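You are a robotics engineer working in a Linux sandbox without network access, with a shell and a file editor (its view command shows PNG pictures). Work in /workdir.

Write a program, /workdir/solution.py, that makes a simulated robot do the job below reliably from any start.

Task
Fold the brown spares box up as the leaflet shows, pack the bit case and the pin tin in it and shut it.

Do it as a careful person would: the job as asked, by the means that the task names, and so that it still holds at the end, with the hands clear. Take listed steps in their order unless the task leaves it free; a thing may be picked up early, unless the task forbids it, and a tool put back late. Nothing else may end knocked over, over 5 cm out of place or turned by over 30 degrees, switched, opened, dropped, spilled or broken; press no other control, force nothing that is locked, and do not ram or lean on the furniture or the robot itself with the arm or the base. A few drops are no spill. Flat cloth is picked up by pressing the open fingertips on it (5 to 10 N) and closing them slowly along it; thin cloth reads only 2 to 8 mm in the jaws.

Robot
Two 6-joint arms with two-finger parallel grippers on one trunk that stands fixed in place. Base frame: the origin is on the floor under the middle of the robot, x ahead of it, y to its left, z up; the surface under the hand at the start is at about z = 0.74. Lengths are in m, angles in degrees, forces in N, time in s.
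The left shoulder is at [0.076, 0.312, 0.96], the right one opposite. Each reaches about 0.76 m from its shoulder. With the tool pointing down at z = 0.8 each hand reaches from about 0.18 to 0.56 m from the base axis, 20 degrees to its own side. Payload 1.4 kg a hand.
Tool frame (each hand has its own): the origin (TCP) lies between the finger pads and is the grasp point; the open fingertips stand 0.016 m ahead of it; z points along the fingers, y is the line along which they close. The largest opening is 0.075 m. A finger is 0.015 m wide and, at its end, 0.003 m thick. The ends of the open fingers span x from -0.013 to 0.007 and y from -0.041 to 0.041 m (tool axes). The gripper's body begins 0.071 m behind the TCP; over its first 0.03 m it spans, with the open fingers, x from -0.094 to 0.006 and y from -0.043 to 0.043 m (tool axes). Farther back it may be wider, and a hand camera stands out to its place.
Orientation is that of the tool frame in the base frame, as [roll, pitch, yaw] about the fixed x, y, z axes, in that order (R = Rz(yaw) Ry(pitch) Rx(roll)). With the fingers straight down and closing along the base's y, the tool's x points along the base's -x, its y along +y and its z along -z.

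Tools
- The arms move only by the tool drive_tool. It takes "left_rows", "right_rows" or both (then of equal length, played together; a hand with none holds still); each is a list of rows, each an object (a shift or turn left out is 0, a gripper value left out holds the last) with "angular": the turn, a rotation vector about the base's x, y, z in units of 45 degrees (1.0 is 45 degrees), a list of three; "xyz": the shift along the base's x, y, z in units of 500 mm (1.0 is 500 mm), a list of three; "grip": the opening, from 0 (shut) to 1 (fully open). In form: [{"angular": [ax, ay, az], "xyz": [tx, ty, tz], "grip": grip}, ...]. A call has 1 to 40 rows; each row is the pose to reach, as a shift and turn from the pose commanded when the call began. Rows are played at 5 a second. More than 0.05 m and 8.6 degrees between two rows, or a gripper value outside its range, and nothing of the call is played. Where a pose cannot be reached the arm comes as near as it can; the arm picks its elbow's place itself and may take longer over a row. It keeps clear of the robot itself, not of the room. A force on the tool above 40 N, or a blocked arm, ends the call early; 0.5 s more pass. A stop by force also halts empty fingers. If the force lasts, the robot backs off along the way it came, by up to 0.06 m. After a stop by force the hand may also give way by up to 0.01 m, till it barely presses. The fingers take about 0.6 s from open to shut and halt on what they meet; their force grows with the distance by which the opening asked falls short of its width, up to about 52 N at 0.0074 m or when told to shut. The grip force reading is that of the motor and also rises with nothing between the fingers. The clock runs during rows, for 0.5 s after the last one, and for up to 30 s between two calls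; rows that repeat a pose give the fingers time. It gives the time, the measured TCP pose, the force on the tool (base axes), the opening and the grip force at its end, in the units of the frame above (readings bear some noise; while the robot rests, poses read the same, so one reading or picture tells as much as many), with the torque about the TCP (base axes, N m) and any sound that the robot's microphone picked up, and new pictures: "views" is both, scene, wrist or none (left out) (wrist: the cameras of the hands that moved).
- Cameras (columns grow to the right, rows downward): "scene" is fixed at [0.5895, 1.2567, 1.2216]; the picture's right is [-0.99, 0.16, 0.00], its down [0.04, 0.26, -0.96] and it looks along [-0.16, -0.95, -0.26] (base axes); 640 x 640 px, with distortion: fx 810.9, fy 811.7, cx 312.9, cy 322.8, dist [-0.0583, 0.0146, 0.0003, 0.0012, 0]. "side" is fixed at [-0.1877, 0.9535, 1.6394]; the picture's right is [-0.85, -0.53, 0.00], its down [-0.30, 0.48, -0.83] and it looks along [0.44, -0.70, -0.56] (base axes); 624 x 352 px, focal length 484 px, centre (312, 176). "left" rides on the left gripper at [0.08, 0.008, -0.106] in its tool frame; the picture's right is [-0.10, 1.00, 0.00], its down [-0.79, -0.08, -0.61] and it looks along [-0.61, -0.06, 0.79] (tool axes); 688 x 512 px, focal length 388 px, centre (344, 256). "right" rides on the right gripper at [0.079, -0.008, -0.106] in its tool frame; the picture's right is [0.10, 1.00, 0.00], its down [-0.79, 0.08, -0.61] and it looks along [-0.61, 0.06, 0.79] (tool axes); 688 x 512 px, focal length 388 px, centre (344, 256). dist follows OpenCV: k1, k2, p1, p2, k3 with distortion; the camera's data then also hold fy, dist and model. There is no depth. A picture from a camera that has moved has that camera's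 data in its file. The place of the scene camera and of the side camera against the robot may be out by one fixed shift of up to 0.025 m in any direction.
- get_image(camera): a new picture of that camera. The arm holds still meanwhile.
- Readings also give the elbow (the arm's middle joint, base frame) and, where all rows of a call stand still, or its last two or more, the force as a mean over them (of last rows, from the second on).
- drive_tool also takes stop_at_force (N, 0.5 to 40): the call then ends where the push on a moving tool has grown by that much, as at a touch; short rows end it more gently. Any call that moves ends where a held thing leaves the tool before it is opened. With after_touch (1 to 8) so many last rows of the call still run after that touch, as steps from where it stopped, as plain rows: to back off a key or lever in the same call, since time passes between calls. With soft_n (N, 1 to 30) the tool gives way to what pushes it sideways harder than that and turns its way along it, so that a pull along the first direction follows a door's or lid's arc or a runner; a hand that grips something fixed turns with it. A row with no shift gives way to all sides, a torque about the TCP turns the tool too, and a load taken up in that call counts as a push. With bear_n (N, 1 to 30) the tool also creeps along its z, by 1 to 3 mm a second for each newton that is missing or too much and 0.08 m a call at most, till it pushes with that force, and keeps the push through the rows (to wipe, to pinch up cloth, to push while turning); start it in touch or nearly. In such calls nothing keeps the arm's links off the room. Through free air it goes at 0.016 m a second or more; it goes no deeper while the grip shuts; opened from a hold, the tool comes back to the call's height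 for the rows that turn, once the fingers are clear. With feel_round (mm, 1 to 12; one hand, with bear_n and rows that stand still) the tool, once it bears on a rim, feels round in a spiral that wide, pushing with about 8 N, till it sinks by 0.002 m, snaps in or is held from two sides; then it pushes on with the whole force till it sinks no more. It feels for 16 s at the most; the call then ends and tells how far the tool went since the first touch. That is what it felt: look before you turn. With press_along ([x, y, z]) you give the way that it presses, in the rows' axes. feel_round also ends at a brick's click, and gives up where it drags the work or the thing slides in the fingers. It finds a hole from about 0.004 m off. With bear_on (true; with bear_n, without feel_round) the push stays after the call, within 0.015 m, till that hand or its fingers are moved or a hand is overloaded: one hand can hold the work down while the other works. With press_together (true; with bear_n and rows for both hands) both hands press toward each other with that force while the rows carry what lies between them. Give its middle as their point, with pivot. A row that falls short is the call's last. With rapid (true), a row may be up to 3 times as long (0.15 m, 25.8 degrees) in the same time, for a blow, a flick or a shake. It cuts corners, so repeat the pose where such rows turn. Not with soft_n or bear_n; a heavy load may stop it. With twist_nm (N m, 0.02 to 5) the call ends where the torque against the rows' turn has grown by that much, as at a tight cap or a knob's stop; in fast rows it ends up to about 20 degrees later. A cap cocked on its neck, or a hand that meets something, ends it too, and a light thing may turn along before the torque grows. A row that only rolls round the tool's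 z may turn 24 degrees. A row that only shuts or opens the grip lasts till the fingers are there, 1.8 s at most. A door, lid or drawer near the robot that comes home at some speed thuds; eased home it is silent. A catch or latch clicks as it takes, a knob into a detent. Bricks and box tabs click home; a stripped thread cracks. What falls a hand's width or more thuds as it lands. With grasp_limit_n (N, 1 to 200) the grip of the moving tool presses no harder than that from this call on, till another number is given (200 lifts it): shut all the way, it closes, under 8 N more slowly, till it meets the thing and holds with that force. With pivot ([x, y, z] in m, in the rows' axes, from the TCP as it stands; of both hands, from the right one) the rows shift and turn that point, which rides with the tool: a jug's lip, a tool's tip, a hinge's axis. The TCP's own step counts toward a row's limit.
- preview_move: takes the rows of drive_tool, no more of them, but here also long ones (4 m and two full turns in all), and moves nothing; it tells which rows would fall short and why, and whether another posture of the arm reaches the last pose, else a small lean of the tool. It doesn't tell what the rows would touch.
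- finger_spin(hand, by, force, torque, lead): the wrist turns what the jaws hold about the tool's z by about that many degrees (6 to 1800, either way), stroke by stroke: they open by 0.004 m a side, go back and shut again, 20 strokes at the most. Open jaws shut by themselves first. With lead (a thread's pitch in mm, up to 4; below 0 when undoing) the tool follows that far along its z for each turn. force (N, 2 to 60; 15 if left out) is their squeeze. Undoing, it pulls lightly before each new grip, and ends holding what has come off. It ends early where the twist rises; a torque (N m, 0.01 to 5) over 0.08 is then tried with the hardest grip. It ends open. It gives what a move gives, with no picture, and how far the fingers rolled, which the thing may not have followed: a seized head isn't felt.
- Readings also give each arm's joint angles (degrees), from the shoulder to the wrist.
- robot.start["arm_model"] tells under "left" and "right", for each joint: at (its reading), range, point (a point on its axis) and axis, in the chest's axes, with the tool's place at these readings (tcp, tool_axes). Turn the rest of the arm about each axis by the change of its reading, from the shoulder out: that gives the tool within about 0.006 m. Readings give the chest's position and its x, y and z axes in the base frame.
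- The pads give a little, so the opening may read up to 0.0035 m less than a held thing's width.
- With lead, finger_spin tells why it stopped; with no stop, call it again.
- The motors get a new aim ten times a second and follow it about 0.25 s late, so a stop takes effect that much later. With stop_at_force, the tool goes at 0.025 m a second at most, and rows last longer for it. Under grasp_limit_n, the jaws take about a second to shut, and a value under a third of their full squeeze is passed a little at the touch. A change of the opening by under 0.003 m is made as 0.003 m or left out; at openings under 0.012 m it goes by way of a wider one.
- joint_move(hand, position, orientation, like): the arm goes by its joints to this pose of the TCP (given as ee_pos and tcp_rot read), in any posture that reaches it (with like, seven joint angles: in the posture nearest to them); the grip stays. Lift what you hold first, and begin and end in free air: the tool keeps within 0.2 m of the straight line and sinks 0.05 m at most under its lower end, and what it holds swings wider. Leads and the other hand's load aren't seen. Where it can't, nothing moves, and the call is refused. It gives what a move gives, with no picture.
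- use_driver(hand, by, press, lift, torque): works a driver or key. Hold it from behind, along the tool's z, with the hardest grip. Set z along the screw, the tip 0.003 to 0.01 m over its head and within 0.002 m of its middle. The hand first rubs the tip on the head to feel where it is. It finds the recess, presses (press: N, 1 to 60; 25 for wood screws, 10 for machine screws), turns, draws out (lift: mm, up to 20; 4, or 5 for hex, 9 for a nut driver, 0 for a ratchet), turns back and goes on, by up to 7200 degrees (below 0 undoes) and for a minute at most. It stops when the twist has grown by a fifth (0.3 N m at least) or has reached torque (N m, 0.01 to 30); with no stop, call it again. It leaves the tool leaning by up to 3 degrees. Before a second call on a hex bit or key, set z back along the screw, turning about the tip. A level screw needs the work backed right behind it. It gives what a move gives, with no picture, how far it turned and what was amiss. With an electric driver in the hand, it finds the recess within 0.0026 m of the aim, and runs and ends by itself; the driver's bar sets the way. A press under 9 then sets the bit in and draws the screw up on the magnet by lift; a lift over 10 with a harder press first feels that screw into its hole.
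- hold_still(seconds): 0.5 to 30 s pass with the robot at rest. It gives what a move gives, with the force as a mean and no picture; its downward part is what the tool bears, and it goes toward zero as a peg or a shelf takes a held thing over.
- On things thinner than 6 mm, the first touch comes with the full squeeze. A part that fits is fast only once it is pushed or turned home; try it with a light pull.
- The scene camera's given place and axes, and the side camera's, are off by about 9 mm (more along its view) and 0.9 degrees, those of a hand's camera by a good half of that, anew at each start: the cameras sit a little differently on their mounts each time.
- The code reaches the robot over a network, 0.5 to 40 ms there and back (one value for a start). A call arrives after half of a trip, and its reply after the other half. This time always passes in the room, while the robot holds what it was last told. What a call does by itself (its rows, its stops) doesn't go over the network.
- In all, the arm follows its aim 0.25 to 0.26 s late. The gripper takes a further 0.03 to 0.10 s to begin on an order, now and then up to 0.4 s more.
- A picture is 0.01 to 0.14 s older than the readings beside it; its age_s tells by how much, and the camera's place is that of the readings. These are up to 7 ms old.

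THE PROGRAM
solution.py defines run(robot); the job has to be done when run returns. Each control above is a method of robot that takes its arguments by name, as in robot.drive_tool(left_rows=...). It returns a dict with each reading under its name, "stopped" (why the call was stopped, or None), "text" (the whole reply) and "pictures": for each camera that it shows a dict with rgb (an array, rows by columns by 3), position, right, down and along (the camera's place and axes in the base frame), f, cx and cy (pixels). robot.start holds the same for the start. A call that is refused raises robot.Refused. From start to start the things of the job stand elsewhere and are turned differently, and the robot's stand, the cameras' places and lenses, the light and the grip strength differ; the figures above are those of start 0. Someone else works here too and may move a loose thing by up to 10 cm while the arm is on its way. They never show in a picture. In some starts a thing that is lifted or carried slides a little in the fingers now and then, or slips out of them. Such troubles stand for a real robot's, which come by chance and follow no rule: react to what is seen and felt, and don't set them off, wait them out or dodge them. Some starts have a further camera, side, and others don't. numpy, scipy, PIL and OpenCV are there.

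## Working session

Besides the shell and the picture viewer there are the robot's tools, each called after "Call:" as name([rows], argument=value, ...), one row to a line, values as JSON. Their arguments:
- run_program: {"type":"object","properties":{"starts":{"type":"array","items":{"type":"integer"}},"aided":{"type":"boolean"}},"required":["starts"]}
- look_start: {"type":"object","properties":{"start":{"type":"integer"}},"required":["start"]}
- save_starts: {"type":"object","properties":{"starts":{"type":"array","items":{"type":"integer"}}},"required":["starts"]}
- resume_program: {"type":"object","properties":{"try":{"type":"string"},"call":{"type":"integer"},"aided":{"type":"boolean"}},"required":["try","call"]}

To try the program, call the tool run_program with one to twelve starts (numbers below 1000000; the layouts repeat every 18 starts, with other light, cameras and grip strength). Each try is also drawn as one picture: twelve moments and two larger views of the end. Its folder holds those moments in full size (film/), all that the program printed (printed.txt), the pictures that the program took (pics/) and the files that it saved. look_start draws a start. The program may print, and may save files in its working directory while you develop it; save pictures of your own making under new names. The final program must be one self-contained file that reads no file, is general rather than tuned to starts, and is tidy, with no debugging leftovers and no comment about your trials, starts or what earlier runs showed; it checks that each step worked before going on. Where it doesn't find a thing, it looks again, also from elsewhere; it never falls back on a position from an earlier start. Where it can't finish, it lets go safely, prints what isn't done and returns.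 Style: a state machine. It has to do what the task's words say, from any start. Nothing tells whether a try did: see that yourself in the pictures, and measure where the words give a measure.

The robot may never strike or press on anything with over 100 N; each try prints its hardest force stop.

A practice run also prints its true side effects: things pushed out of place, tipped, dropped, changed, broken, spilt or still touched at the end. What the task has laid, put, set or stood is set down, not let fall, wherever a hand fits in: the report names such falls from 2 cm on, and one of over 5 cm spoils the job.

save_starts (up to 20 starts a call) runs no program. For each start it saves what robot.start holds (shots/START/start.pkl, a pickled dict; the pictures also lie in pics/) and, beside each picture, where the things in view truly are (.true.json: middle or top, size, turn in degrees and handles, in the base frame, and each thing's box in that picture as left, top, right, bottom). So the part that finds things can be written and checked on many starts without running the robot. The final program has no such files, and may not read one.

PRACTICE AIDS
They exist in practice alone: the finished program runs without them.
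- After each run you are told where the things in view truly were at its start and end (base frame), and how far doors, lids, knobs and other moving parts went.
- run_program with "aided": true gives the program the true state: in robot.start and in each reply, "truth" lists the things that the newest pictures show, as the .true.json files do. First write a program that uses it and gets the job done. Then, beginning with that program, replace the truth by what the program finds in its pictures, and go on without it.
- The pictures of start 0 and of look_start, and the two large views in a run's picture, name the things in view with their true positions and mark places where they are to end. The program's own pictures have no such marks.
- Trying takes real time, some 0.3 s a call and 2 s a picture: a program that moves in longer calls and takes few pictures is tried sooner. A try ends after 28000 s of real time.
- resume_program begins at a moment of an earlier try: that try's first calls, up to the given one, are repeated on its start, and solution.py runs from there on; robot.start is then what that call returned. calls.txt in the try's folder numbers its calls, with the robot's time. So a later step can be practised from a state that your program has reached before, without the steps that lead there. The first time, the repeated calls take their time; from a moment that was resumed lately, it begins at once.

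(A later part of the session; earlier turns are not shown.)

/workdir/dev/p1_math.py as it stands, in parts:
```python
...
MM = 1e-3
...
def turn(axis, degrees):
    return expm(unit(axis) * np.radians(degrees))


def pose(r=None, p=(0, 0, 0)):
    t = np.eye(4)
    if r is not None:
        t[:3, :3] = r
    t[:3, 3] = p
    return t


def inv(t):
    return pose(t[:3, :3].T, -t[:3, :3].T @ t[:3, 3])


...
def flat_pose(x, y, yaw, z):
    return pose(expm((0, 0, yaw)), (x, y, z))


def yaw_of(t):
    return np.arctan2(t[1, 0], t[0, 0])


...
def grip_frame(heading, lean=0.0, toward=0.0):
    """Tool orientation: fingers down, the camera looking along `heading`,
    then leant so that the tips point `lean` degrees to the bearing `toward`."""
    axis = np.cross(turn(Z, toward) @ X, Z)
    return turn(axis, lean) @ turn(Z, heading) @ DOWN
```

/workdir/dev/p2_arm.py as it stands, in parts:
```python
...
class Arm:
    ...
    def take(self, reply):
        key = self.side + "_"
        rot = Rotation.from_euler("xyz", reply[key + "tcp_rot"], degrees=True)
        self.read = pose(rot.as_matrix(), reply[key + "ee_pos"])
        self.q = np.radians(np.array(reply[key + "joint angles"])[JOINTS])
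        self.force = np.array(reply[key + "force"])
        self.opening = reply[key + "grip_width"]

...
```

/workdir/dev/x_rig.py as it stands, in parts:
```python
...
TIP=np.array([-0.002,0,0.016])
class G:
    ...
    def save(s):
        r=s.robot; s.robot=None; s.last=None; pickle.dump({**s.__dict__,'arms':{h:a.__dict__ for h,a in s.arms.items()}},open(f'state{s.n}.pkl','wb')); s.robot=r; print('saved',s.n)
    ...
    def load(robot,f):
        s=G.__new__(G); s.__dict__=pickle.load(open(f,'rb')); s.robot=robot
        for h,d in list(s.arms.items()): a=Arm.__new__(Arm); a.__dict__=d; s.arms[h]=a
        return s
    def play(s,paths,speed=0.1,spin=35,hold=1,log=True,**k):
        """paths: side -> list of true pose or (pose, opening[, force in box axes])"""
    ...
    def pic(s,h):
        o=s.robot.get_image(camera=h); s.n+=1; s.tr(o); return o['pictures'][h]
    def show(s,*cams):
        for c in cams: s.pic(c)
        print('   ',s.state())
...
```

```bash
cd /workdir; cat dev/x_rig.py; cat dev/e.py; cat dev/flat.py; cat dev/b.sh; cat dev/mont.py
```

```text
import pickle, os, sys
np.set_printoptions(linewidth=200,suppress=True,precision=1)
sys.path.insert(0,'/workdir/dev')
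TIP=np.array([-0.002,0,0.016])
class G:
    def __init__(s,robot):
        s.robot=robot; s.arms={h:Arm(robot.start,h) for h in SIDES}; s.last=robot.start; s.n=0; s.truth={}; s.tr(robot.start)
    def tr(s,o):
        for t in o.get('truth') or []: s.truth[t['name'].replace('brown spares box','B')]=t
    def take(s,o):
        s.last=o; s.n+=1; s.tr(o)
        for a in s.arms.values(): a.take(o)
    def save(s):
        r=s.robot; s.robot=None; s.last=None; pickle.dump({**s.__dict__,'arms':{h:a.__dict__ for h,a in s.arms.items()}},open(f'state{s.n}.pkl','wb')); s.robot=r; print('saved',s.n)
    @staticmethod
    def load(robot,f):
        s=G.__new__(G); s.__dict__=pickle.load(open(f,'rb')); s.robot=robot
        for h,d in list(s.arms.items()): a=Arm.__new__(Arm); a.__dict__=d; s.arms[h]=a
        return s
    def play(s,paths,speed=0.1,spin=35,hold=1,log=True,**k):
        """paths: side -> list of true pose or (pose, opening[, force in box axes])"""
        n=max(len(p) for p in paths.values()); seq={h:[] for h in paths}
        cur={h:(getattr(s.arms[h],'goal',None) or (s.arms[h].aim,s.arms[h].grip,np.zeros(3))) for h in paths}
        for i in range(n):
            nxt={}
            for h,p in paths.items():
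                w=p[min(i,len(p)-1)]; w=w if isinstance(w,tuple) else (w,None)
                nxt[h]=(cur[h][0] if w[0] is None else w[0],cur[h][1] if w[1] is None else w[1],s.B[:3,:3]@w[2] if len(w)>2 else np.zeros(3))
            m=1
            for h in paths:
                d,a=gap(cur[h][0],nxt[h][0]); m=max(m,int(np.ceil(max(d/speed*5,a/spin*5,abs(cur[h][1]-nxt[h][1])/0.025,np.linalg.norm(cur[h][2]-nxt[h][2])/2.5)-1e-6)))
            for h in paths: seq[h]+=[(blend(cur[h][0],nxt[h][0],(j+1)/m),*[cur[h][e]+(nxt[h][e]-cur[h][e])*(j+1)/m for e in(1,2)]) for j in range(m)]
            cur=nxt
        for h in paths:
            a=s.arms[h]; q=a.q; out=[]; mm=99; a.goal=cur[h]
            for T,g,F in seq[h]:
                c,q,m=a.to_read(T,q); out.append((a.loaded(q,F,TIP+s.off.get(h,0)),g)); mm=min(mm,m)
            if mm<1: print('  !! margin',h,round(mm,1),np.degrees(q))
            seq[h]=out+[out[-1]]*hold
        N=len(next(iter(seq.values())))
        for i in range(0,N,40):
            rows={}
            for h in paths:
                c0=s.arms[h].command
                rows[h+'_rows']=[dict(xyz=list((c[:3,3]-c0[:3,3])/0.5),angular=list(np.degrees(logm(c[:3,:3]@c0[:3,:3].T))/45),grip=float(np.clip(g/MAX_OPENING,0,1))) for c,g in seq[h][i:i+40]]
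            o=s.robot.drive_tool(**rows,**k); s.take(o)
            for h in paths:
                a=s.arms[h]; a.command,a.grip=seq[h][i:i+40][-1]
                if o['stopped'] or 'out of reach' in o['text']: a.command=a.read; a.goal=None
            extra=[l for l in o['text'].split('\n') if not l.startswith(('t:','left_','right_','chest','head p','left joints allow','right joints allow'))]
            if extra or o['stopped']: print('  >>',o['stopped'],extra)
            if o['stopped']: break
        if log:
            for h in paths:
                a=s.arms[h]; print(f'#{s.n}',h[0],'tip',apply(inv(s.B)@a.tool,TIP+s.off.get(h,0))*1000,'rot',s.B[:3,:3].T@np.degrees(logm(a.tool[:3,:3]@cur[h][0][:3,:3].T)),'F',s.B[:3,:3].T@a.force,'w',round(a.opening*1000),s.state())
        return o
    def pic(s,h):
        o=s.robot.get_image(camera=h); s.n+=1; s.tr(o); return o['pictures'][h]
    def show(s,*cams):
        for c in cams: s.pic(c)
        print('   ',s.state())
    off={}
    def state(s):
        b=s.truth['B']; T=flat_pose(*b['centre'][:2],np.radians(b['yaw']+90),b['centre'][2]); d=inv(s.B)@T@flat_pose(.0085,-.0031,-.0036,-.001)
        o=' '.join(''.join(w[0] for w in k[2:].split())+'=%.0f'%t['now'] for k,t in s.truth.items() if abs(t.get('now',0))>=1)
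        if np.abs(d[:3,3]).max()>.0012 or abs(yaw_of(d))>.01 or b['tilt']: o+=' box %s %.0f t%s'%(np.round(d[:3,3]*1000),np.degrees(yaw_of(d)),b['tilt'])
        return o
    def at(s,tip,heading,lean=0,toward=0,off=(0,0,0)):
        R=grip_frame(heading,lean,toward); return s.B@pose(R,np.array(tip)*MM-R@(TIP+np.array(off)*MM))
    def jm(s,h,T):
        a=s.arms[h]; c=a.to_read(T)[0]
        o=s.robot.joint_move(hand=h,position=list(c[:3,3]),orientation=list(Rotation.from_matrix(c[:3,:3]).as_euler('xyz',degrees=True))); s.take(o); a.command=c
    def park(s,h): return pose(grip_frame(0,15),[0.22,SIDES[h]*0.40,0.98])
    def calibrate(s):
        import flat
        b=s.truth['B']; B=flat_pose(*b['centre'][:2],np.radians(b['yaw']+90),0.743); s.B=B.copy(); s.B[2,3]=0.74
        P,N,I=flat.samples(sp=2); obs=[]; rng=np.random.default_rng(0)
        s.play({h:[s.park(h)] for h in SIDES},speed=0.2,log=False)
        for h,a in s.arms.items():
            V=[]
            for roll in (-100,-70,-35,0,35,70,100,0):
                for _ in range(500):
                    tgt=apply(B,[rng.uniform(-.03,.08),0,0]); head=np.degrees(np.arctan2(tgt[1]-a.sign*.3,tgt[0]-.06))
                    R=turn(Z,head)@turn(Y,-rng.uniform(0,30))@turn(X,rng.uniform(-25,25))@turn(Z,roll*a.sign)@DOWN
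                    cam=tgt-R@[-.38,0,.92]*rng.uniform(.2,.3); p=cam-R@[.08,0,-.106]
                    if p[2]>0.8 and cam[2]>0.86 and p[1]*a.sign>-.08 and p[0]>.24 and a.ik(pose(R,p))[1]>3: V.append(pose(R,p)); break
            for T in V:
                s.play({h:[T]},speed=0.2,hold=2,log=False); p=s.pic(h)
                r=flat.fit(p,inv(camera_pose(p))@B,P,N,ret=True)
                if r is None or (abs(r[4])<1).mean()<0.85: print('bad view'); continue
                obs.append((h,a.ik(camera_pose(p)@inv(a.mount),a.q)[0],r[0]))
            s.play({h:[s.park(h)]},speed=0.2,log=False)
        def res(x):
            out=[]; Bx=B@flat_pose(*x[:3],0)
            for h,q,M in obs:
                a=s.arms[h]; y=x[3:].reshape(2,12)[int(h=='right')]
                E=M@inv(Bx)@a.fk(q+y[6:])@a.mount@twist(y[:6]); w=logm(E[:3,:3])
                out+=[(E[:3,3]+np.cross(w,[0,0,.15]))/5e-4,w/np.radians(.15)]
            return np.r_[np.concatenate(out),x[:3]/[.01,.01,.03],x[3:]/np.tile([.004]*3+[.007]*3+[.01]*3+[.035]*3,2)]
        r=least_squares(res,np.zeros(27),x_scale=.01,max_nfev=8); x=r.x
        print('cal rms',r.fun[:6*len(obs)].std().round(2),x[:3]*1000)
        for a,y in zip(s.arms.values(),x[3:].reshape(2,12)): a.mount_error,a.offsets=y[:6],y[6:]; print(y[:3]*1000,np.degrees(y[3:]))
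        s.B=s.B@flat_pose(*x[:3],0)
def run(robot):
    g=G.load(robot,'/workdir/runs/005_start1/state47.pkl'); at=g.at
    g.play({'right':[at((0,-40,80),20,20,70),at((0,-120,120),20,20,70)],'left':[at((0,140,30),0,8,0),at((0,140,30),0,8,0)]},log=False)
    def P(vi,z,th,w):
        R=turn(X,th)@grip_frame(0,8,0); off=np.array([.003,-w/2*MM,0]); g.off={'left':off}
        return g.B@pose(R,np.array([0,vi,z])*MM-R@(TIP+off))
    g.play({'left':[(P(68,25,-2,72),.072)]}); g.pic('left')
    g.play({'left':[(P(68,3,-2,72),.072),(P(68,3,-2,72),.072,(0,0,-14))]},speed=.05); g.save()
    g.play({'left':[(P(68,3,-2,66),.064,(0,0,-14))]},speed=.05); print(g.last['left_gripper_force'])
    for a in (5,10,20,30,40,50,60):
        d=np.array([91.5+43.5*np.cos(np.radians(a))-68,43.5*np.sin(np.radians(a))-3]); w=np.hypot(*d)-1
        g.play({'left':[(P(68,3,np.degrees(np.arctan2(d[1],d[0]))+1,w),(w-2.5)*MM,(0,0,-14))]},speed=.05,spin=15); print(g.last['left_gripper_force'])
        if a in(20,60): g.pic('left')
    T=g.arms['left'].goal[0]
    g.play({'left':[(T,.075),pose(p=(0,0,.05))@T]},speed=.05)
    g.take(robot.hold_still(seconds=10)); g.show('left'); g.save()
import sys; sys.path.insert(0,'dev')
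from kin import *; from lib0 import Rx,Ry,Rz,DOWN,rpy
import pickle,cv2
from scipy.ndimage import map_coordinates, gaussian_filter1d
def camT(p):
    U,_,V=np.linalg.svd(np.array([p['right'],p['down'],p['along']]).T); return T_(U@V,p['position'])
HALF=np.array([(-152.4,0),(-152.4,33),(-155.4,35),(-155.4,66),(-152.4,68),(-152.4,86.3),(-104.6,89.4),(-104.6,93.4),(-61.5,93.0),(-58.2,95.1),(-114,95.1),(-114,123),(-93.8,133.1),(-58.2,133.1),(-58.2,135),(58.2,135),(58.2,133),(89,133),(108.9,122.9),(108.9,95),(58.2,95),(61.5,91.8),(104.5,91.8),(104.5,87.3),(110.6,87.3),(112.6,94.4),(118,102.2),(129.4,111.6),(149.2,122.3),(197.8,122.3),(211.1,87.9),(218,87.9),(218.5,82.4),(253.1,70.6),(253.1,0)])
SLOT=np.array([(-56.8,32.3),(-52.5,32.3),(-52.5,69.2),(-56.8,69.2),(-56.8,32.3)])
def samples(half=HALF,slot=SLOT,sp=3):
    P=[];N=[];I=[]
    for j,poly in enumerate((half,slot)):
        for i,(a,b) in enumerate(zip(poly[:-1],poly[1:])):
            L=np.linalg.norm(b-a)
            if L<7: continue
            n=int((L-3)/sp)+1; t=(b-a)/L
            for s in np.linspace(2,L-2,n):
                for m in (1,-1):
                    P.append((a+t*s)*[1,m]); N.append(np.array([-t[1],t[0]])*[1,m]); I.append(j*100+i)
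    z=np.zeros((len(P),1))
    return np.hstack([P,z])/1000,np.hstack([N,z]),np.array(I)
def proj(p,X): return X[...,:2]/X[...,2:]*p['f']+[p['cx'],p['cy']]
def fit(p,M,P,N,ranges=(40,30,20,12,8,5,3,3),ret=False):
    """M: box (top face) in camera"""
    im=p['rgb'].astype('f4'); sm=cv2.GaussianBlur(im,(0,0),0.7)
    ch=cv2.GaussianBlur((sm[...,0]-sm[...,1])/(sm.sum(2)+30),(0,0),1.0)*1000
    dark=cv2.dilate(cv2.morphologyEx((sm.max(2)<85).astype('u1'),cv2.MORPH_OPEN,np.ones((7,7))),np.ones((9,9)))
    for r in ranges:
        X=P@M[:3,:3].T+M[:3,3]; x=proj(p,X)
        t=proj(p,X+np.cross([0,0,1],N)@M[:3,:3].T*1e-3)-x; n=np.c_[t[:,1],-t[:,0]]; n/=np.linalg.norm(n,axis=1)[:,None]
        n*=np.sign(((proj(p,X+N@M[:3,:3].T*1e-3)-x)*n).sum(1))[:,None]
        s=np.arange(-r-1,r+1.01,0.5); Q=x[:,None]+s[None,:,None]*n[:,None]
        F=ch if r>8 else sm[...,0]
        prof=map_coordinates(F,[Q[...,1],Q[...,0]],order=1,mode='nearest')
        g=prof[:,:-4]-prof[:,4:]; ss=s[2:-2]
        i=np.clip((g*np.exp(-0.5*(ss/r)**2)).argmax(1),1,len(ss)-2); k=np.arange(len(i))
        a,b,c=g[k,i-1],g[k,i],g[k,i+1]; d=ss[i]+0.5*np.clip(0.5*(a-c)/np.minimum(a-2*b+c,-1e-6),-1,1)
        y=x+d[:,None]*n
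        ok=(X[:,2]>0.03)&(y[:,0]>3)&(y[:,0]<684)&(y[:,1]>3)&(y[:,1]<508)&(b>(25 if r>8 else 15))
        ok[ok]&=dark[y[ok,1].astype(int),y[ok,0].astype(int)]==0
        if ok.sum()<20: return None
        for it in range(6):
            X=P[ok]@M[:3,:3].T+M[:3,3]; e=((y[ok]-proj(p,X))*n[ok]).sum(1)
            G=p['f']/X[:,2:]*np.c_[n[ok],-(n[ok]*X[:,:2]).sum(1)/X[:,2]]
            J=np.hstack([G,np.cross(X,G)]); w=1/(1+(e/(max(r/6,0.5)))**2)
            H=J.T@(J*w[:,None])+np.diag([1e4]*3+[1e3]*3)*(r>8)
            dx=np.linalg.solve(H,J.T@(w*e)); M=T_(rv(dx[3:]),dx[:3])@M
    inl=np.abs(e)<1
    if ret: return M,ok,y,n,e,H
    return M,inl.sum(),ok.sum(),np.sqrt(np.mean(e[inl]**2))
def rect(p,M,S=4000):
    us=np.arange(-0.165,0.26,1/S); vs=np.arange(0.145,-0.14501,-1/S)
    U,V=np.meshgrid(us,vs); X=np.stack([U,V,0*U,0*U+1],-1)@M.T
    return cv2.remap(p['rgb'],(X[...,0]/X[...,2]*p['f']+p['cx']).astype('f4'),(X[...,1]/X[...,2]*p['f']+p['cy']).astype('f4'),cv2.INTER_CUBIC),X[...,2]
cat /workdir/dev/p1_math.py /workdir/dev/p2_arm.py /workdir/dev/x_rig.py /workdir/dev/e.py > /workdir/solution.py
import sys,glob,cv2,numpy as np
# usage: mont.py run pattern first last cols scale [x0 y0 x1 y1]
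run=sorted(glob.glob(f'/workdir/runs/{sys.argv[1]}*'))[-1] if sys.argv[1]!='-' else sorted(glob.glob('/workdir/runs/*'))[-1]
fs=sorted(glob.glob(f'{run}/{sys.argv[2]}'))
fs=eval(f'fs[{sys.argv[3]}]') if ':' in sys.argv[3] else [fs[int(i)] for i in sys.argv[3].split(',')]
cols=int(sys.argv[4]); sc=float(sys.argv[5]); ims=[]
for f in fs:
    im=cv2.imread(f)
    if len(sys.argv)>6: x0,y0,x1,y1=map(int,sys.argv[6:10]); im=im[y0:y1,x0:x1]
    im=cv2.resize(im,None,fx=sc,fy=sc,interpolation=cv2.INTER_CUBIC if sc>1 else cv2.INTER_AREA)
    cv2.putText(im,f.split('/')[-1][:-4],(3,14),0,0.5,(0,0,255),1); ims.append(im)
h=max(i.shape[0] for i in ims); w=max(i.shape[1] for i in ims); W=np.zeros((h*((len(ims)+cols-1)//cols),w*cols,3),'u1')
for i,im in enumerate(ims): W[i//cols*h:i//cols*h+im.shape[0],i%cols*w:i%cols*w+im.shape[1]]=im
cv2.imwrite('/tmp/v.png',W)
```

View /workdir/start0/pics/000_scene.png

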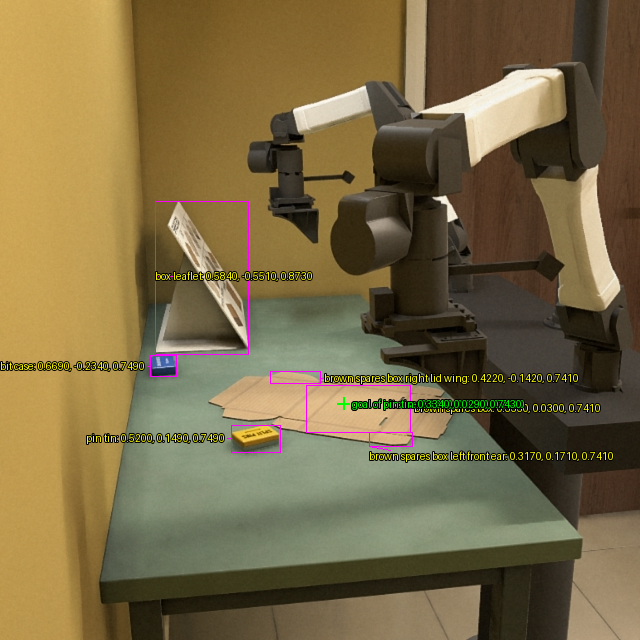

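```bash
cd /workdir; ls runs/011_start1 runs/011_start1/film runs/011_start1/pics | head -80; cat runs/011_start1/printed.txt; ls shots/1 shots/1/pics; cat shots/1/pics/000_scene.true.json | head -c 3500
```

```text
runs/011_start1:
calls.txt
film
film.png
pics
printed.txt
solution.py
state51.pkl
state64.pkl

runs/011_start1/film:
00_66s.png
01_66s.png
02_72s.png
03_72s.png
04_78s.png
05_78s.png
06_83s.png
07_83s.png
08_98s.png
09_98s.png
10_98s.png
11_98s.png

runs/011_start1/pics:
063_left.json
063_left.png
070_left.json
070_left.png
076_left.json
076_left.png
080_left.json
080_left.png
#49 l tip [ 0.8 69.7 26.1] rot [ 0.3 -0.1 -0.1] F [-1.   0.2  0.3] w 72 
#51 l tip [-1.4 71.6  1.6] rot [0.7 0.2 0. ] F [ 0.1  0.1 14.7] w 72 
saved 51
#52 l tip [-1.6 71.8  1.5] rot [ 0.5  0.2 -0.2] F [-0.3  1.3 13.5] w 64 
0.0
#53 l tip [-1.8 71.8  1.6] rot [ 0.3  0.5 -0.1] F [-0.5  1.2 12.9] w 64 
0.2
#54 l tip [-1.7 71.7  2.1] rot [0.2 0.6 0. ] F [ 0.8  2.3 13.1] w 64 
0.0
#55 l tip [-1.3 70.5  2.3] rot [-0.   0.6  0.1] F [-1.1  0.8 13.4] w 61  box [-0.  2.  0.] 0 t0
0.0
#57 l tip [-1.6 70.4  3.2] rot [-0.1  0.8  0. ] F [-0.2  1.6 14.2] w 60  box [-0.  2.  0.] 0 t0
0.0
#58 l tip [-1.4 69.3  3.1] rot [-0.2  0.8  0. ] F [ 1.4  0.3 15.8] w 57  box [-0.  2.  0.] 0 t0
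0.0
  !! margin left -90.0 [ 43.8  81.6  24.2  88.9 119.2  41.2]
#59 l tip [-4.1 71.7  1.9] rot [-0.8  1.1  0.1] F [ 2.1 -2.7 15.3] w 57  box [-0.  2.  0.] 0 t0
0.0
  !! margin left -90.0 [ 45.6 100.8 -11.7 112.2 123.7  45.1]
#60 l tip [-1.  69.5  5.5] rot [-5.2 -6.3  0.6] F [-0.2  2.  13.8] w 53  box [-0.  2.  0.] 0 t0
0.2
  !! margin left -90.0 [ 45.6  85.7   8.3 107.3 123.7  45.1]
  >> None ['left hand out of reach, approached as far as the arm can: row 3 (row 3: joint 4 at its end (1 is at the shoulder); short by 0.006 m and 1.0 degrees)']
#62 l tip [-1.9 77.2  7.9] rot [-2.9 -4.8  0.1] F [-2.   1.3 10.7] w 64  box [-0.  2.  0.] 0 t0
     box [-0.  2.  0.] 0 t0
saved 64
shots/1:
pics
start.pkl

shots/1/pics:
000_left.json
000_left.png
000_left.true.json
000_right.json
000_right.png
000_right.true.json
000_scene.json
000_scene.png
000_scene.true.json
000_side.json
000_side.png
000_side.true.json
{"time_s": 0.0, "things": [{"name": "brown spares box", "centre": [0.407, -0.049, 0.741], "size": [0.183, 0.123, 0.003], "yaw": -94.0, "tilt": 0, "foot_top_z": [0.74, 0.743], "box": [252, 286, 335, 340]}, {"name": "bit case", "centre": [0.448, -0.266, 0.749], "size": [0.074, 0.046, 0.018], "yaw": -175.0, "tilt": 0, "foot_top_z": [0.74, 0.758], "box": [362, 268, 390, 299]}, {"name": "brown spares box inside", "top": [0.409, -0.049, 0.743], "size": [0.156, 0.086], "yaw": -94.0}, {"name": "pin tin", "centre": [0.47, 0.129, 0.749], "size": [0.062, 0.042, 0.018], "yaw": 23.0, "tilt": 0, "foot_top_z": [0.74, 0.758], "box": [202, 287, 228, 315]}, {"name": "brown spares box right front ear", "centre": [0.315, -0.157, 0.741], "handles": [[0.294, -0.151, 0.741]], "moves": "turns", "axis": [0.06, 1.0, 0.0], "pivot": [0.342, -0.159, 0.741], "now": -0.0, "shut_open": [90.0, 0.0], "box": [335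, 329, 354, 353]}, {"name": "brown spares box right side", "centre": [0.4, -0.162, 0.741], "moves": "turns", "axis": [-1.0, 0.06, 0.0], "pivot": [0.401, -0.141, 0.741], "now": 0.0, "shut_open": [90.0, 0.0], "box": [327, 285, 352, 331]}, {"name": "brown spares box right back ear", "centre": [0.482, -0.167, 0.741], "handles": [[0.501, -0.164, 0.741]], "moves": "turns", "axis": [-0.06, -1.0, 0.0], "pivot": [0.458, -0.167, 0.741], "now": 0.0, "shut_open": [90.0, 0.0], "box": [326, 270, 343, 288]}, {"name": "brown spares box front wall", "centre": [0.324, -0.044, 0.741], "moves": "turns", "axis": [0.06, 1.0, 0.0], "pivot": [0.346, -0.045, 0.741], "now": -0.0, "shut_open": [90.0, 0.0], "box": [254, 331, 337, 359]}, {"name": "brown spares box wall top", "centre": [0.299, -0.042, 0.741], "moves": "turns", "axis": [0.06, 1.0, 0.0], "pivot": [0.303, -0.043, 0.741], "now": -0.0, "shut_open": [90.0, 0.0], "box": [258, 350, 336, 361]}, {"name": "brown spares box inner wall", "centre": [0.275, -0.041, 0.741], "handles": [[0.262, -0.04, 0.741]], "moves": "turns", "axis": [0.06, 1.0, 0.0], "pivot": [0.296, -0.042, 0.741], "now": 0.0, "shut_open": [90.0, 0.0], "box": [258, 352, 337, 379]}, {"name": "brown spares box back wall", "centre": [0.49, -0.055, 0.741], "moves": "turns", "axis": [-0.06, -1.0, 0.0], "pivot": [0.469, -0.053, 0.741], "now": -0.0, "shut_open": [90.0, 0.0], "box": [252, 272, 327, 294]}, {"name": "brown spares box right lid wing", "centre": [0.564, -0.162, 0.741], "handles": [[0.573, -0.174, 0.741]], "moves": "turns", "axis": [-1.0, 0.06, 0.0], "pivot": [0.563, -0.146, 0.741], "now": 0.0, "shut_open": [90.0, 0.0], "box": [317, 240, 334, 271]}, {"name": "brown spares box left front ear", "centre": [0.329, 0.069, 0.741], "handles": [[0.308, 0.061, 0.741]], "moves": "turns",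 "axis": [0.06, 1.0, 0.0], "pivot": [0.356, 0.068, 0.741], "now": -0.0, "shut_open": [90.0, 0.0], "box": [237, 339, 255, 364]}, {"name": "brown spares box lid", "centre": [0.568, -0.06, 0.741], "moves": "turns", "axis": [-0.06, -1.0, 0.0], "pivot": [0.511, -0.056, 0.741], "now": -0.0, "shut_open": [90.0, 0.0], "box": [252, 237, 323, 280]}, {"name": "brown spares box left side", "centre": [0.414, 0.064, 0.741], "moves": "turns", "axis": [1.0, -0.06, 0.0], "pivot": [0.413, 0.042, 0.741], "now": 0.0, "shut_open": [90.0, 0.0], "box": [235, 295, 255, 342]}, {"name": "box leaflet", "centre": [0.533, -0.546, 0.873], "size": [0.42, 0.193, 0.265], "yaw": -94.0, "tilt": 0, "foot_top_z": [0.74, 1.005], "box": [384, 131, 604, 280]}]}
```

```bash
cd /workdir; ls pics | head -30; ls runs/002_start0/pics | head -40; ls /tmp/*.png
```

```text
000_left.json
000_left.png
000_right.json
000_right.png
000_scene.json
000_scene.png
000_side.json
000_side.png
001_right.json
001_right.png
002_right.json
002_right.png
003_right.json
003_right.png
004_right.json
004_right.png
006_right.json
006_right.png
007_right.json
007_right.png
008_left.json
008_left.png
008_scene.json
008_scene.png
009_left.json
009_left.png
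009_scene.json
009_scene.png
/tmp/all.png
/tmp/v.png
/tmp/v2.png
```

View /workdir/runs/002_start0/pics/003_right.png

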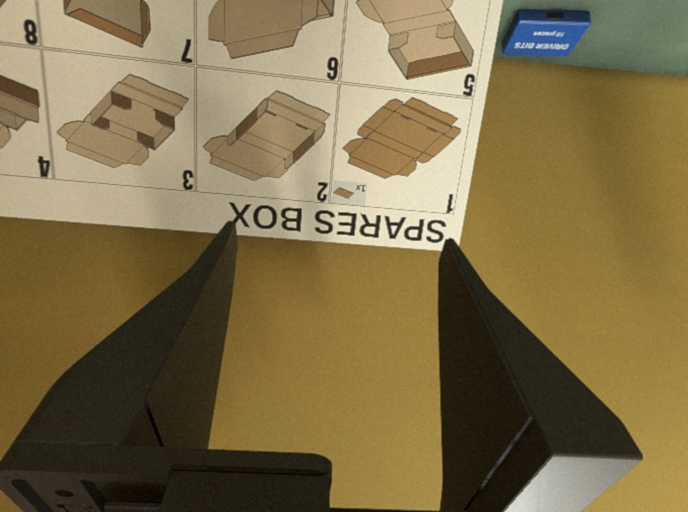

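View /workdir/runs/011_start1/film.png

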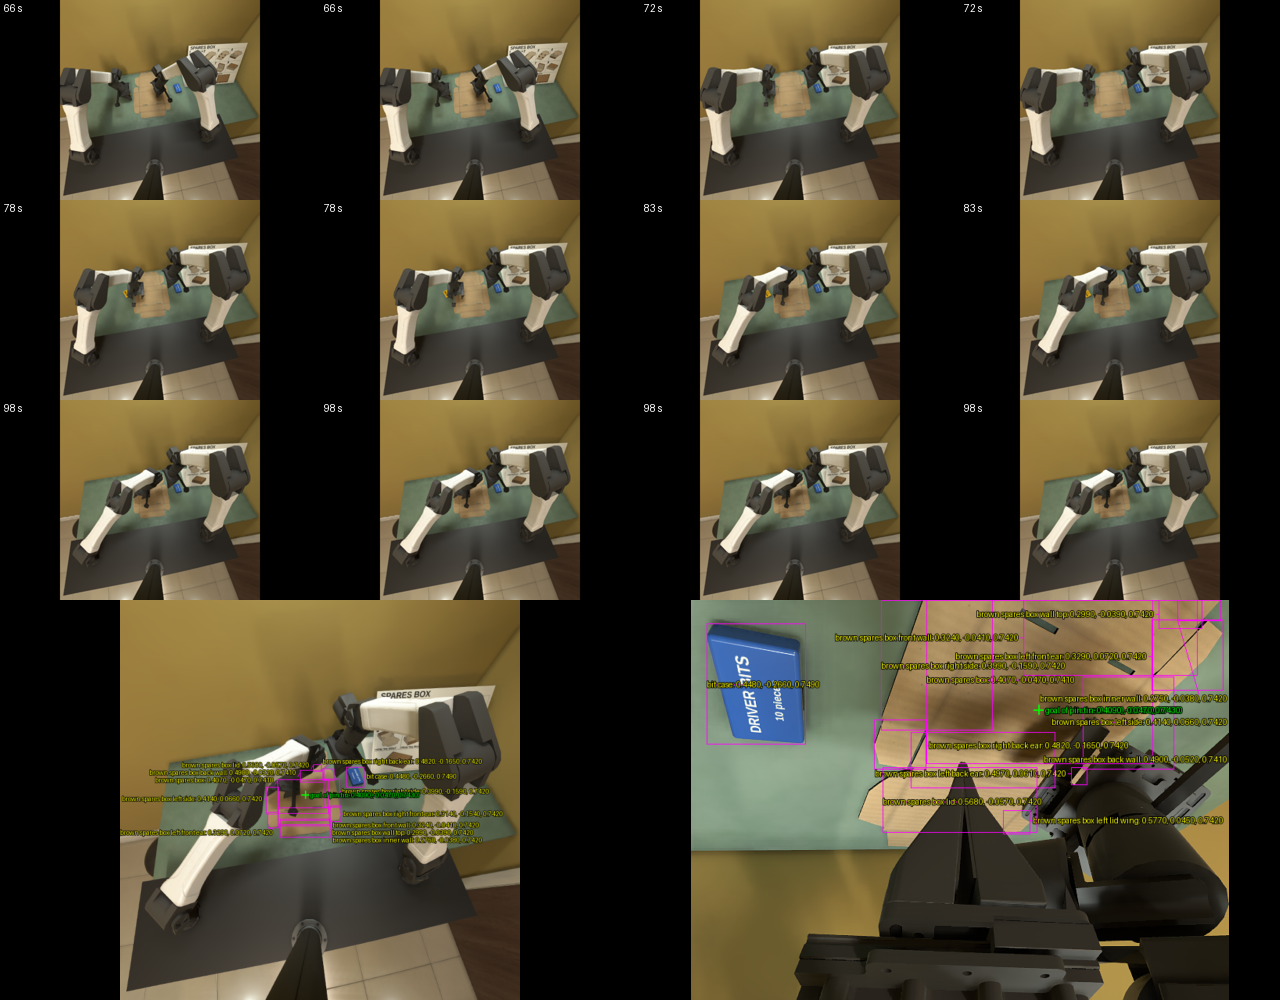

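```bash
cd /workdir; cat > dev/e.py <<'EOF'
def run(robot):
    g=G.load(robot,'/workdir/runs/011_start1/state51.pkl'); at=g.at
    def P(vi,z,th,w):
        R=turn(X,th)@grip_frame(0,8,0); off=np.array([.003,-w/2*MM,0]); g.off={'left':off}
        return g.B@pose(R,np.array([0,vi,z])*MM-R@(TIP+off))
    g.play({'left':[(P(68,3,-2,63),.055,(0,0,-16))]},speed=.05,grasp_limit_n=12,hold=5); print(g.last['left_gripper_force'])
    for a in (5,10,20,30,38):
        d=np.array([91.5+43.5*np.cos(np.radians(a))-70,43.5*np.sin(np.radians(a))-3]); w=np.hypot(*d)-1
        g.play({'left':[(P(69,3,np.degrees(np.arctan2(d[1],d[0]))+1,w),.04,(0,0,-16))]},speed=.05,spin=15); print(g.last['left_gripper_force'])
        if a in(20,38): g.pic('left')
    g.save()
    for w in (40,30,20):
        g.play({'left':[(P(69,3,15,w),(w-3)*MM,(0,0,-16))]},speed=.05,spin=15,grasp_limit_n=20); print(g.last['left_gripper_force'])
    g.pic('left')
    T=g.arms['left'].goal[0]
    g.play({'left':[(P(69,3,0,75),.075),(P(69,60,0,75),.075)]},speed=.05)
    g.take(robot.hold_still(seconds=10)); g.show('left'); g.save()
EOF
sh dev/b.sh
```

```text
(no output)
```

Call:
resume_program(try="011_start1", call=51, aided=true)

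```text
start 1: the program ran to its end; ended at 102 s after 15 calls; force stops 0; side effects: none; picture: runs/012_start1/film.png
truly, at the start (base frame, m): brown spares box middle [0.407, -0.049, 0.741], turned -94.0 degrees; bit case middle [0.448, -0.266, 0.749], turned -175.0 degrees; brown spares box inside top [0.409, -0.049, 0.743], turned -94.0 degrees; pin tin middle [0.47, 0.129, 0.749], turned 23.0 degrees; brown spares box right front ear middle [0.315, -0.157, 0.741], turned to -0.0 degrees (shut 90.0, open 0.0); brown spares box right side middle [0.4, -0.162, 0.741], turned to 0.0 degrees (shut 90.0, open 0.0); brown spares box right back ear middle [0.482, -0.167, 0.741], turned to 0.0 degrees (shut 90.0, open 0.0); brown spares box front wall middle [0.324, -0.044, 0.741], turned to -0.0 degrees (shut 90.0, open 0.0); brown spares box wall top middle [0.299, -0.042, 0.741], turned to -0.0 degrees (shut 90.0, open 0.0); brown spares box inner wall middle [0.275, -0.041, 0.741], turned to 0.0 degrees (shut 90.0, open 0.0); brown spares box back wall middle [0.49, -0.055, 0.741], turned to -0.0 degrees (shut 90.0, open 0.0); brown spares box right lid wing middle [0.564, -0.162, 0.741], turned to 0.0 degrees (shut 90.0, open 0.0); brown spares box left front ear middle [0.329, 0.069, 0.741], turned to -0.0 degrees (shut 90.0, open 0.0); brown spares box lid middle [0.568, -0.06, 0.741], turned to -0.0 degrees (shut 90.0, open 0.0); brown spares box left side middle [0.414, 0.064, 0.741], turned to 0.0 degrees (shut 90.0, open 0.0); box leaflet middle [0.533, -0.546, 0.873], turned -94.0 degrees
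truly, at the end (base frame, m): brown spares box middle [0.407, -0.051, 0.741], turned -94.0 degrees; bit case middle [0.448, -0.266, 0.749], turned -175.0 degrees; brown spares box inside top [0.408, -0.051, 0.743], turned -94.0 degrees; pin tin middle [0.47, 0.129, 0.749], turned 23.0 degrees; brown spares box left side middle [0.413, 0.061, 0.746], turned to 12.3 degrees (shut 90.0, open 0.0); brown spares box left back ear middle [0.496, 0.056, 0.746], turned to 0.1 degrees (shut 90.0, open 0.0); brown spares box left front ear middle [0.328, 0.066, 0.746], turned to 0.0 degrees (shut 90.0, open 0.0); brown spares box right side middle [0.4, -0.164, 0.742], turned to 0.2 degrees (shut 90.0, open 0.0); brown spares box front wall middle [0.323, -0.046, 0.742], turned to 0.0 degrees (shut 90.0, open 0.0); brown spares box back wall middle [0.49, -0.056, 0.741], turned to 0.0 degrees (shut 90.0, open 0.0); brown spares box right front ear middle [0.314, -0.159, 0.742], turned to 0.0 degrees (shut 90.0, open 0.0); brown spares box right back ear middle [0.482, -0.169, 0.742], turned to 0.1 degrees (shut 90.0, open 0.0); brown spares box wall top middle [0.299, -0.044, 0.742], turned to -0.0 degrees (shut 90.0, open 0.0); brown spares box left lid wing middle [0.577, 0.041, 0.742], turned to 0.1 degrees (shut 90.0, open 0.0); brown spares box inner wall middle [0.274, -0.043, 0.742], turned to -0.0 degrees (shut 90.0, open 0.0); brown spares box lid middle [0.567, -0.061, 0.742], turned to -0.0 degrees (shut 90.0, open 0.0)
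truly, parts that move: brown spares box right front ear turns from 90 (shut) to 0 (open) degrees: -0 at the start, -0 to -0 on the way, 0 at the end; brown spares box right side turns from 90 (shut) to 0 (open) degrees: 0 at the start, 0 to 0.2 on the way, 0.2 at the end; brown spares box right back ear turns from 90 (shut) to 0 (open) degrees: 0 at the start, 0 to 0.1 on the way, 0.1 at the end; brown spares box front wall turns from 90 (shut) to 0 (open) degrees: -0 at the start, -0 to 0.1 on the way, 0 at the end; brown spares box wall top turns from 90 (shut) to 0 (open) degrees: -0 at the start, -0 to -0 on the way, -0 at the end; brown spares box inner wall turns from 90 (shut) to 0 (open) degrees: 0 at the start, 0 to 0 on the way, -0 at the end; brown spares box back wall turns from 90 (shut) to 0 (open) degrees: -0 at the start, -0 to 0.2 on the way, 0 at the end; brown spares box right lid wing turns from 90 (shut) to 0 (open) degrees: 0 at the start, 0 to 0 on the way, 0 at the end
#52 l tip [-2.  72.4  1.4] rot [ 0.6  0.6 -0. ] F [ 0.1  0.2 15.1] w 63 
11.5
#53 l tip [-1.9 72.   1.5] rot [-0.1  0.8  0.1] F [-1.2  1.  14.9] w 63 ls=5
10.0
#54 l tip [-1.9 71.8  1.8] rot [-0.4  0.9  0.1] F [-0.9  1.6 16.3] w 63 ls=9
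8.5
#55 l tip [-1.8 71.8  2.3] rot [-0.2  1.   0.3] F [-0.7  1.7 16.1] w 61 ls=20
9.6
#57 l tip [-1.7 71.7  2.7] rot [-0.7  0.8  0.2] F [-0.1  1.6 15.8] w 59 ls=29
7.4
#58 l tip [-1.3 70.1  1. ] rot [-0.4  0.5  0.5] F [ 0.9 -0.6 14.1] w 46 ls=12
0.2
saved 59
#60 l tip [-1.5 76.3  2.8] rot [ 2.   0.1 -0.4] F [ 1.  -0.1 17.1] w 38 ls=12
0.0
#61 l tip [-2.  75.   2.5] rot [ 0.9  0.7 -0.1] F [-1.   1.4 16.1] w 27 ls=12
0.1
#62 l tip [-1.8 76.3  2.8] rot [ 0.6  1.  -0.1] F [ 1.   0.3 10.8] w 16 ls=12 box [-0.  3.  0.] 0 t0
0.0
#64 l tip [-1.3 70.7 54.7] rot [ 0.7  0.6 -0.1] F [ 0.7  0.3 -0.7] w 75 ls=12 box [ 0. -2.  0.] 0 t0
    ls=12 box [ 0. -2.  0.] 0 t0
saved 66
```

```bash
cd /workdir; python3 dev/mont.py - 'pics/*left.png' -4: 2 0.8; ls runs/012_start1/pics
```

```text
071_left.json
071_left.png
075_left.json
075_left.png
079_left.json
079_left.png
084_left.json
084_left.png
```

View /tmp/v.png

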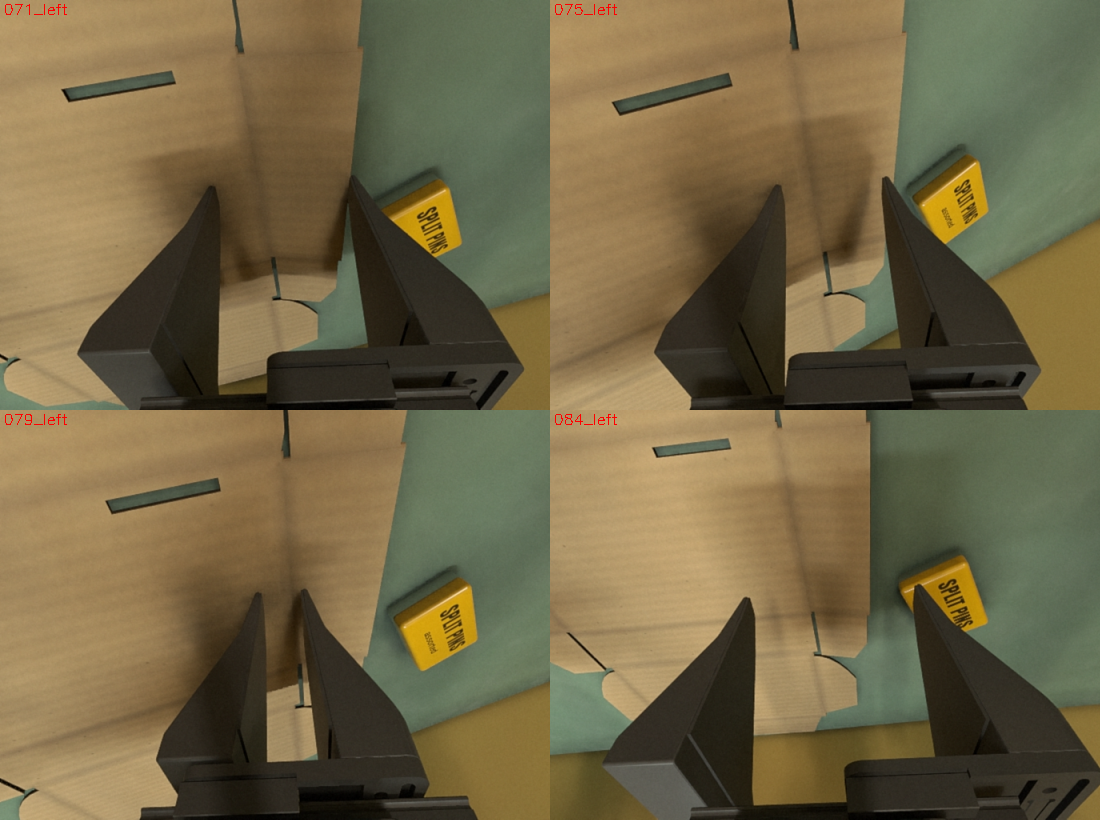

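```bash
cd /workdir; cat >> dev/x_rig.py <<'EOF'
    def ang(s,n): return s.truth['B '+n]['now']
    def locate(s):
        b=s.truth['B']; T=flat_pose(*b['centre'][:2],np.radians(b['yaw']+90),0.74)@flat_pose(.0085,-.0031,0,0)
        if abs(yaw_of(inv(s.B)@T)-.0036)<.012: T[:3,:3]=s.B[:3,:3]
        s.B=T
EOF
cat > dev/e.py <<'EOF'
def run(robot):
    g=G.load(robot,'/workdir/runs/012_start1/state66.pkl'); at=g.at; g.locate()
    def P(vi,z,th,w):
        R=turn(X,th)@grip_frame(0,8,0); off=np.array([.003,-w/2*MM,0]); g.off={'left':off}
        return g.B@pose(R,np.array([0,vi,z])*MM-R@(TIP+off))
    F=(0,0,-16); vi=72
    g.play({'left':[(P(vi-3,20,-1,75),.075),(P(vi-3,3,-1,75),.075),(P(vi-3,3,-1,75),.075,F)]},speed=.05)
    for cyc in range(5):
        a=np.radians(g.ang('left side')); e=np.array([91.5+43.5*np.cos(a)+1.5*np.sin(a)-vi,43.5*np.sin(a)-1.5]); 
        g.play({'left':[(P(vi,3,-1,e[0]),.005,F)]},speed=.05,grasp_limit_n=12,hold=6); 
        if g.ang('left side')>75: break
        a=np.radians(g.ang('left side')); e=np.array([91.5+43.5*np.cos(a)+1.5*np.sin(a)-vi,43.5*np.sin(a)-1.5]); s=e[1]
        path=[]
        for b in np.arange(np.degrees(a)+4,120,4):
            b=np.radians(b); e=np.array([91.5+43.5*np.cos(b)+1.5*np.sin(b)-vi,43.5*np.sin(b)-1.5]); L=np.hypot(*e)
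            th=np.degrees(np.arctan2(e[1],e[0])-np.arcsin(s/L)); w=np.sqrt(L*L-s*s)
            if th>22: break
            path.append((P(vi,3,th,w),.005,F))
        g.play({'left':path},speed=.05,spin=20); 
        if g.ang('left side')>75: break
        g.play({'left':[(P(vi,3,-1,70),.07,F)]},speed=.08,spin=30)
    g.pic('left'); g.save()
    for th in (10,20,25):
        g.play({'left':[(P(vi,3,th,20),.018,F)]},speed=.05,spin=20,hold=3,grasp_limit_n=15)
        g.play({'left':[(P(vi,3,th,50),.05,F)]},speed=.08,spin=20,hold=3)
    for w in (15,11):
        g.play({'left':[(P(vi,3,th,w+2),w*MM,F)]},speed=.05,spin=20,hold=3,grasp_limit_n=25)
        g.play({'left':[(P(vi,3,th,50),.05,F)]},speed=.08,spin=20,hold=3)
    g.play({'left':[(P(69,3,0,60),.06),(P(69,80,0,60),.06)]},speed=.05)
    g.take(robot.hold_still(seconds=20)); g.show('left'); g.save()
EOF
sh dev/b.sh
```

```text
(no output)
```

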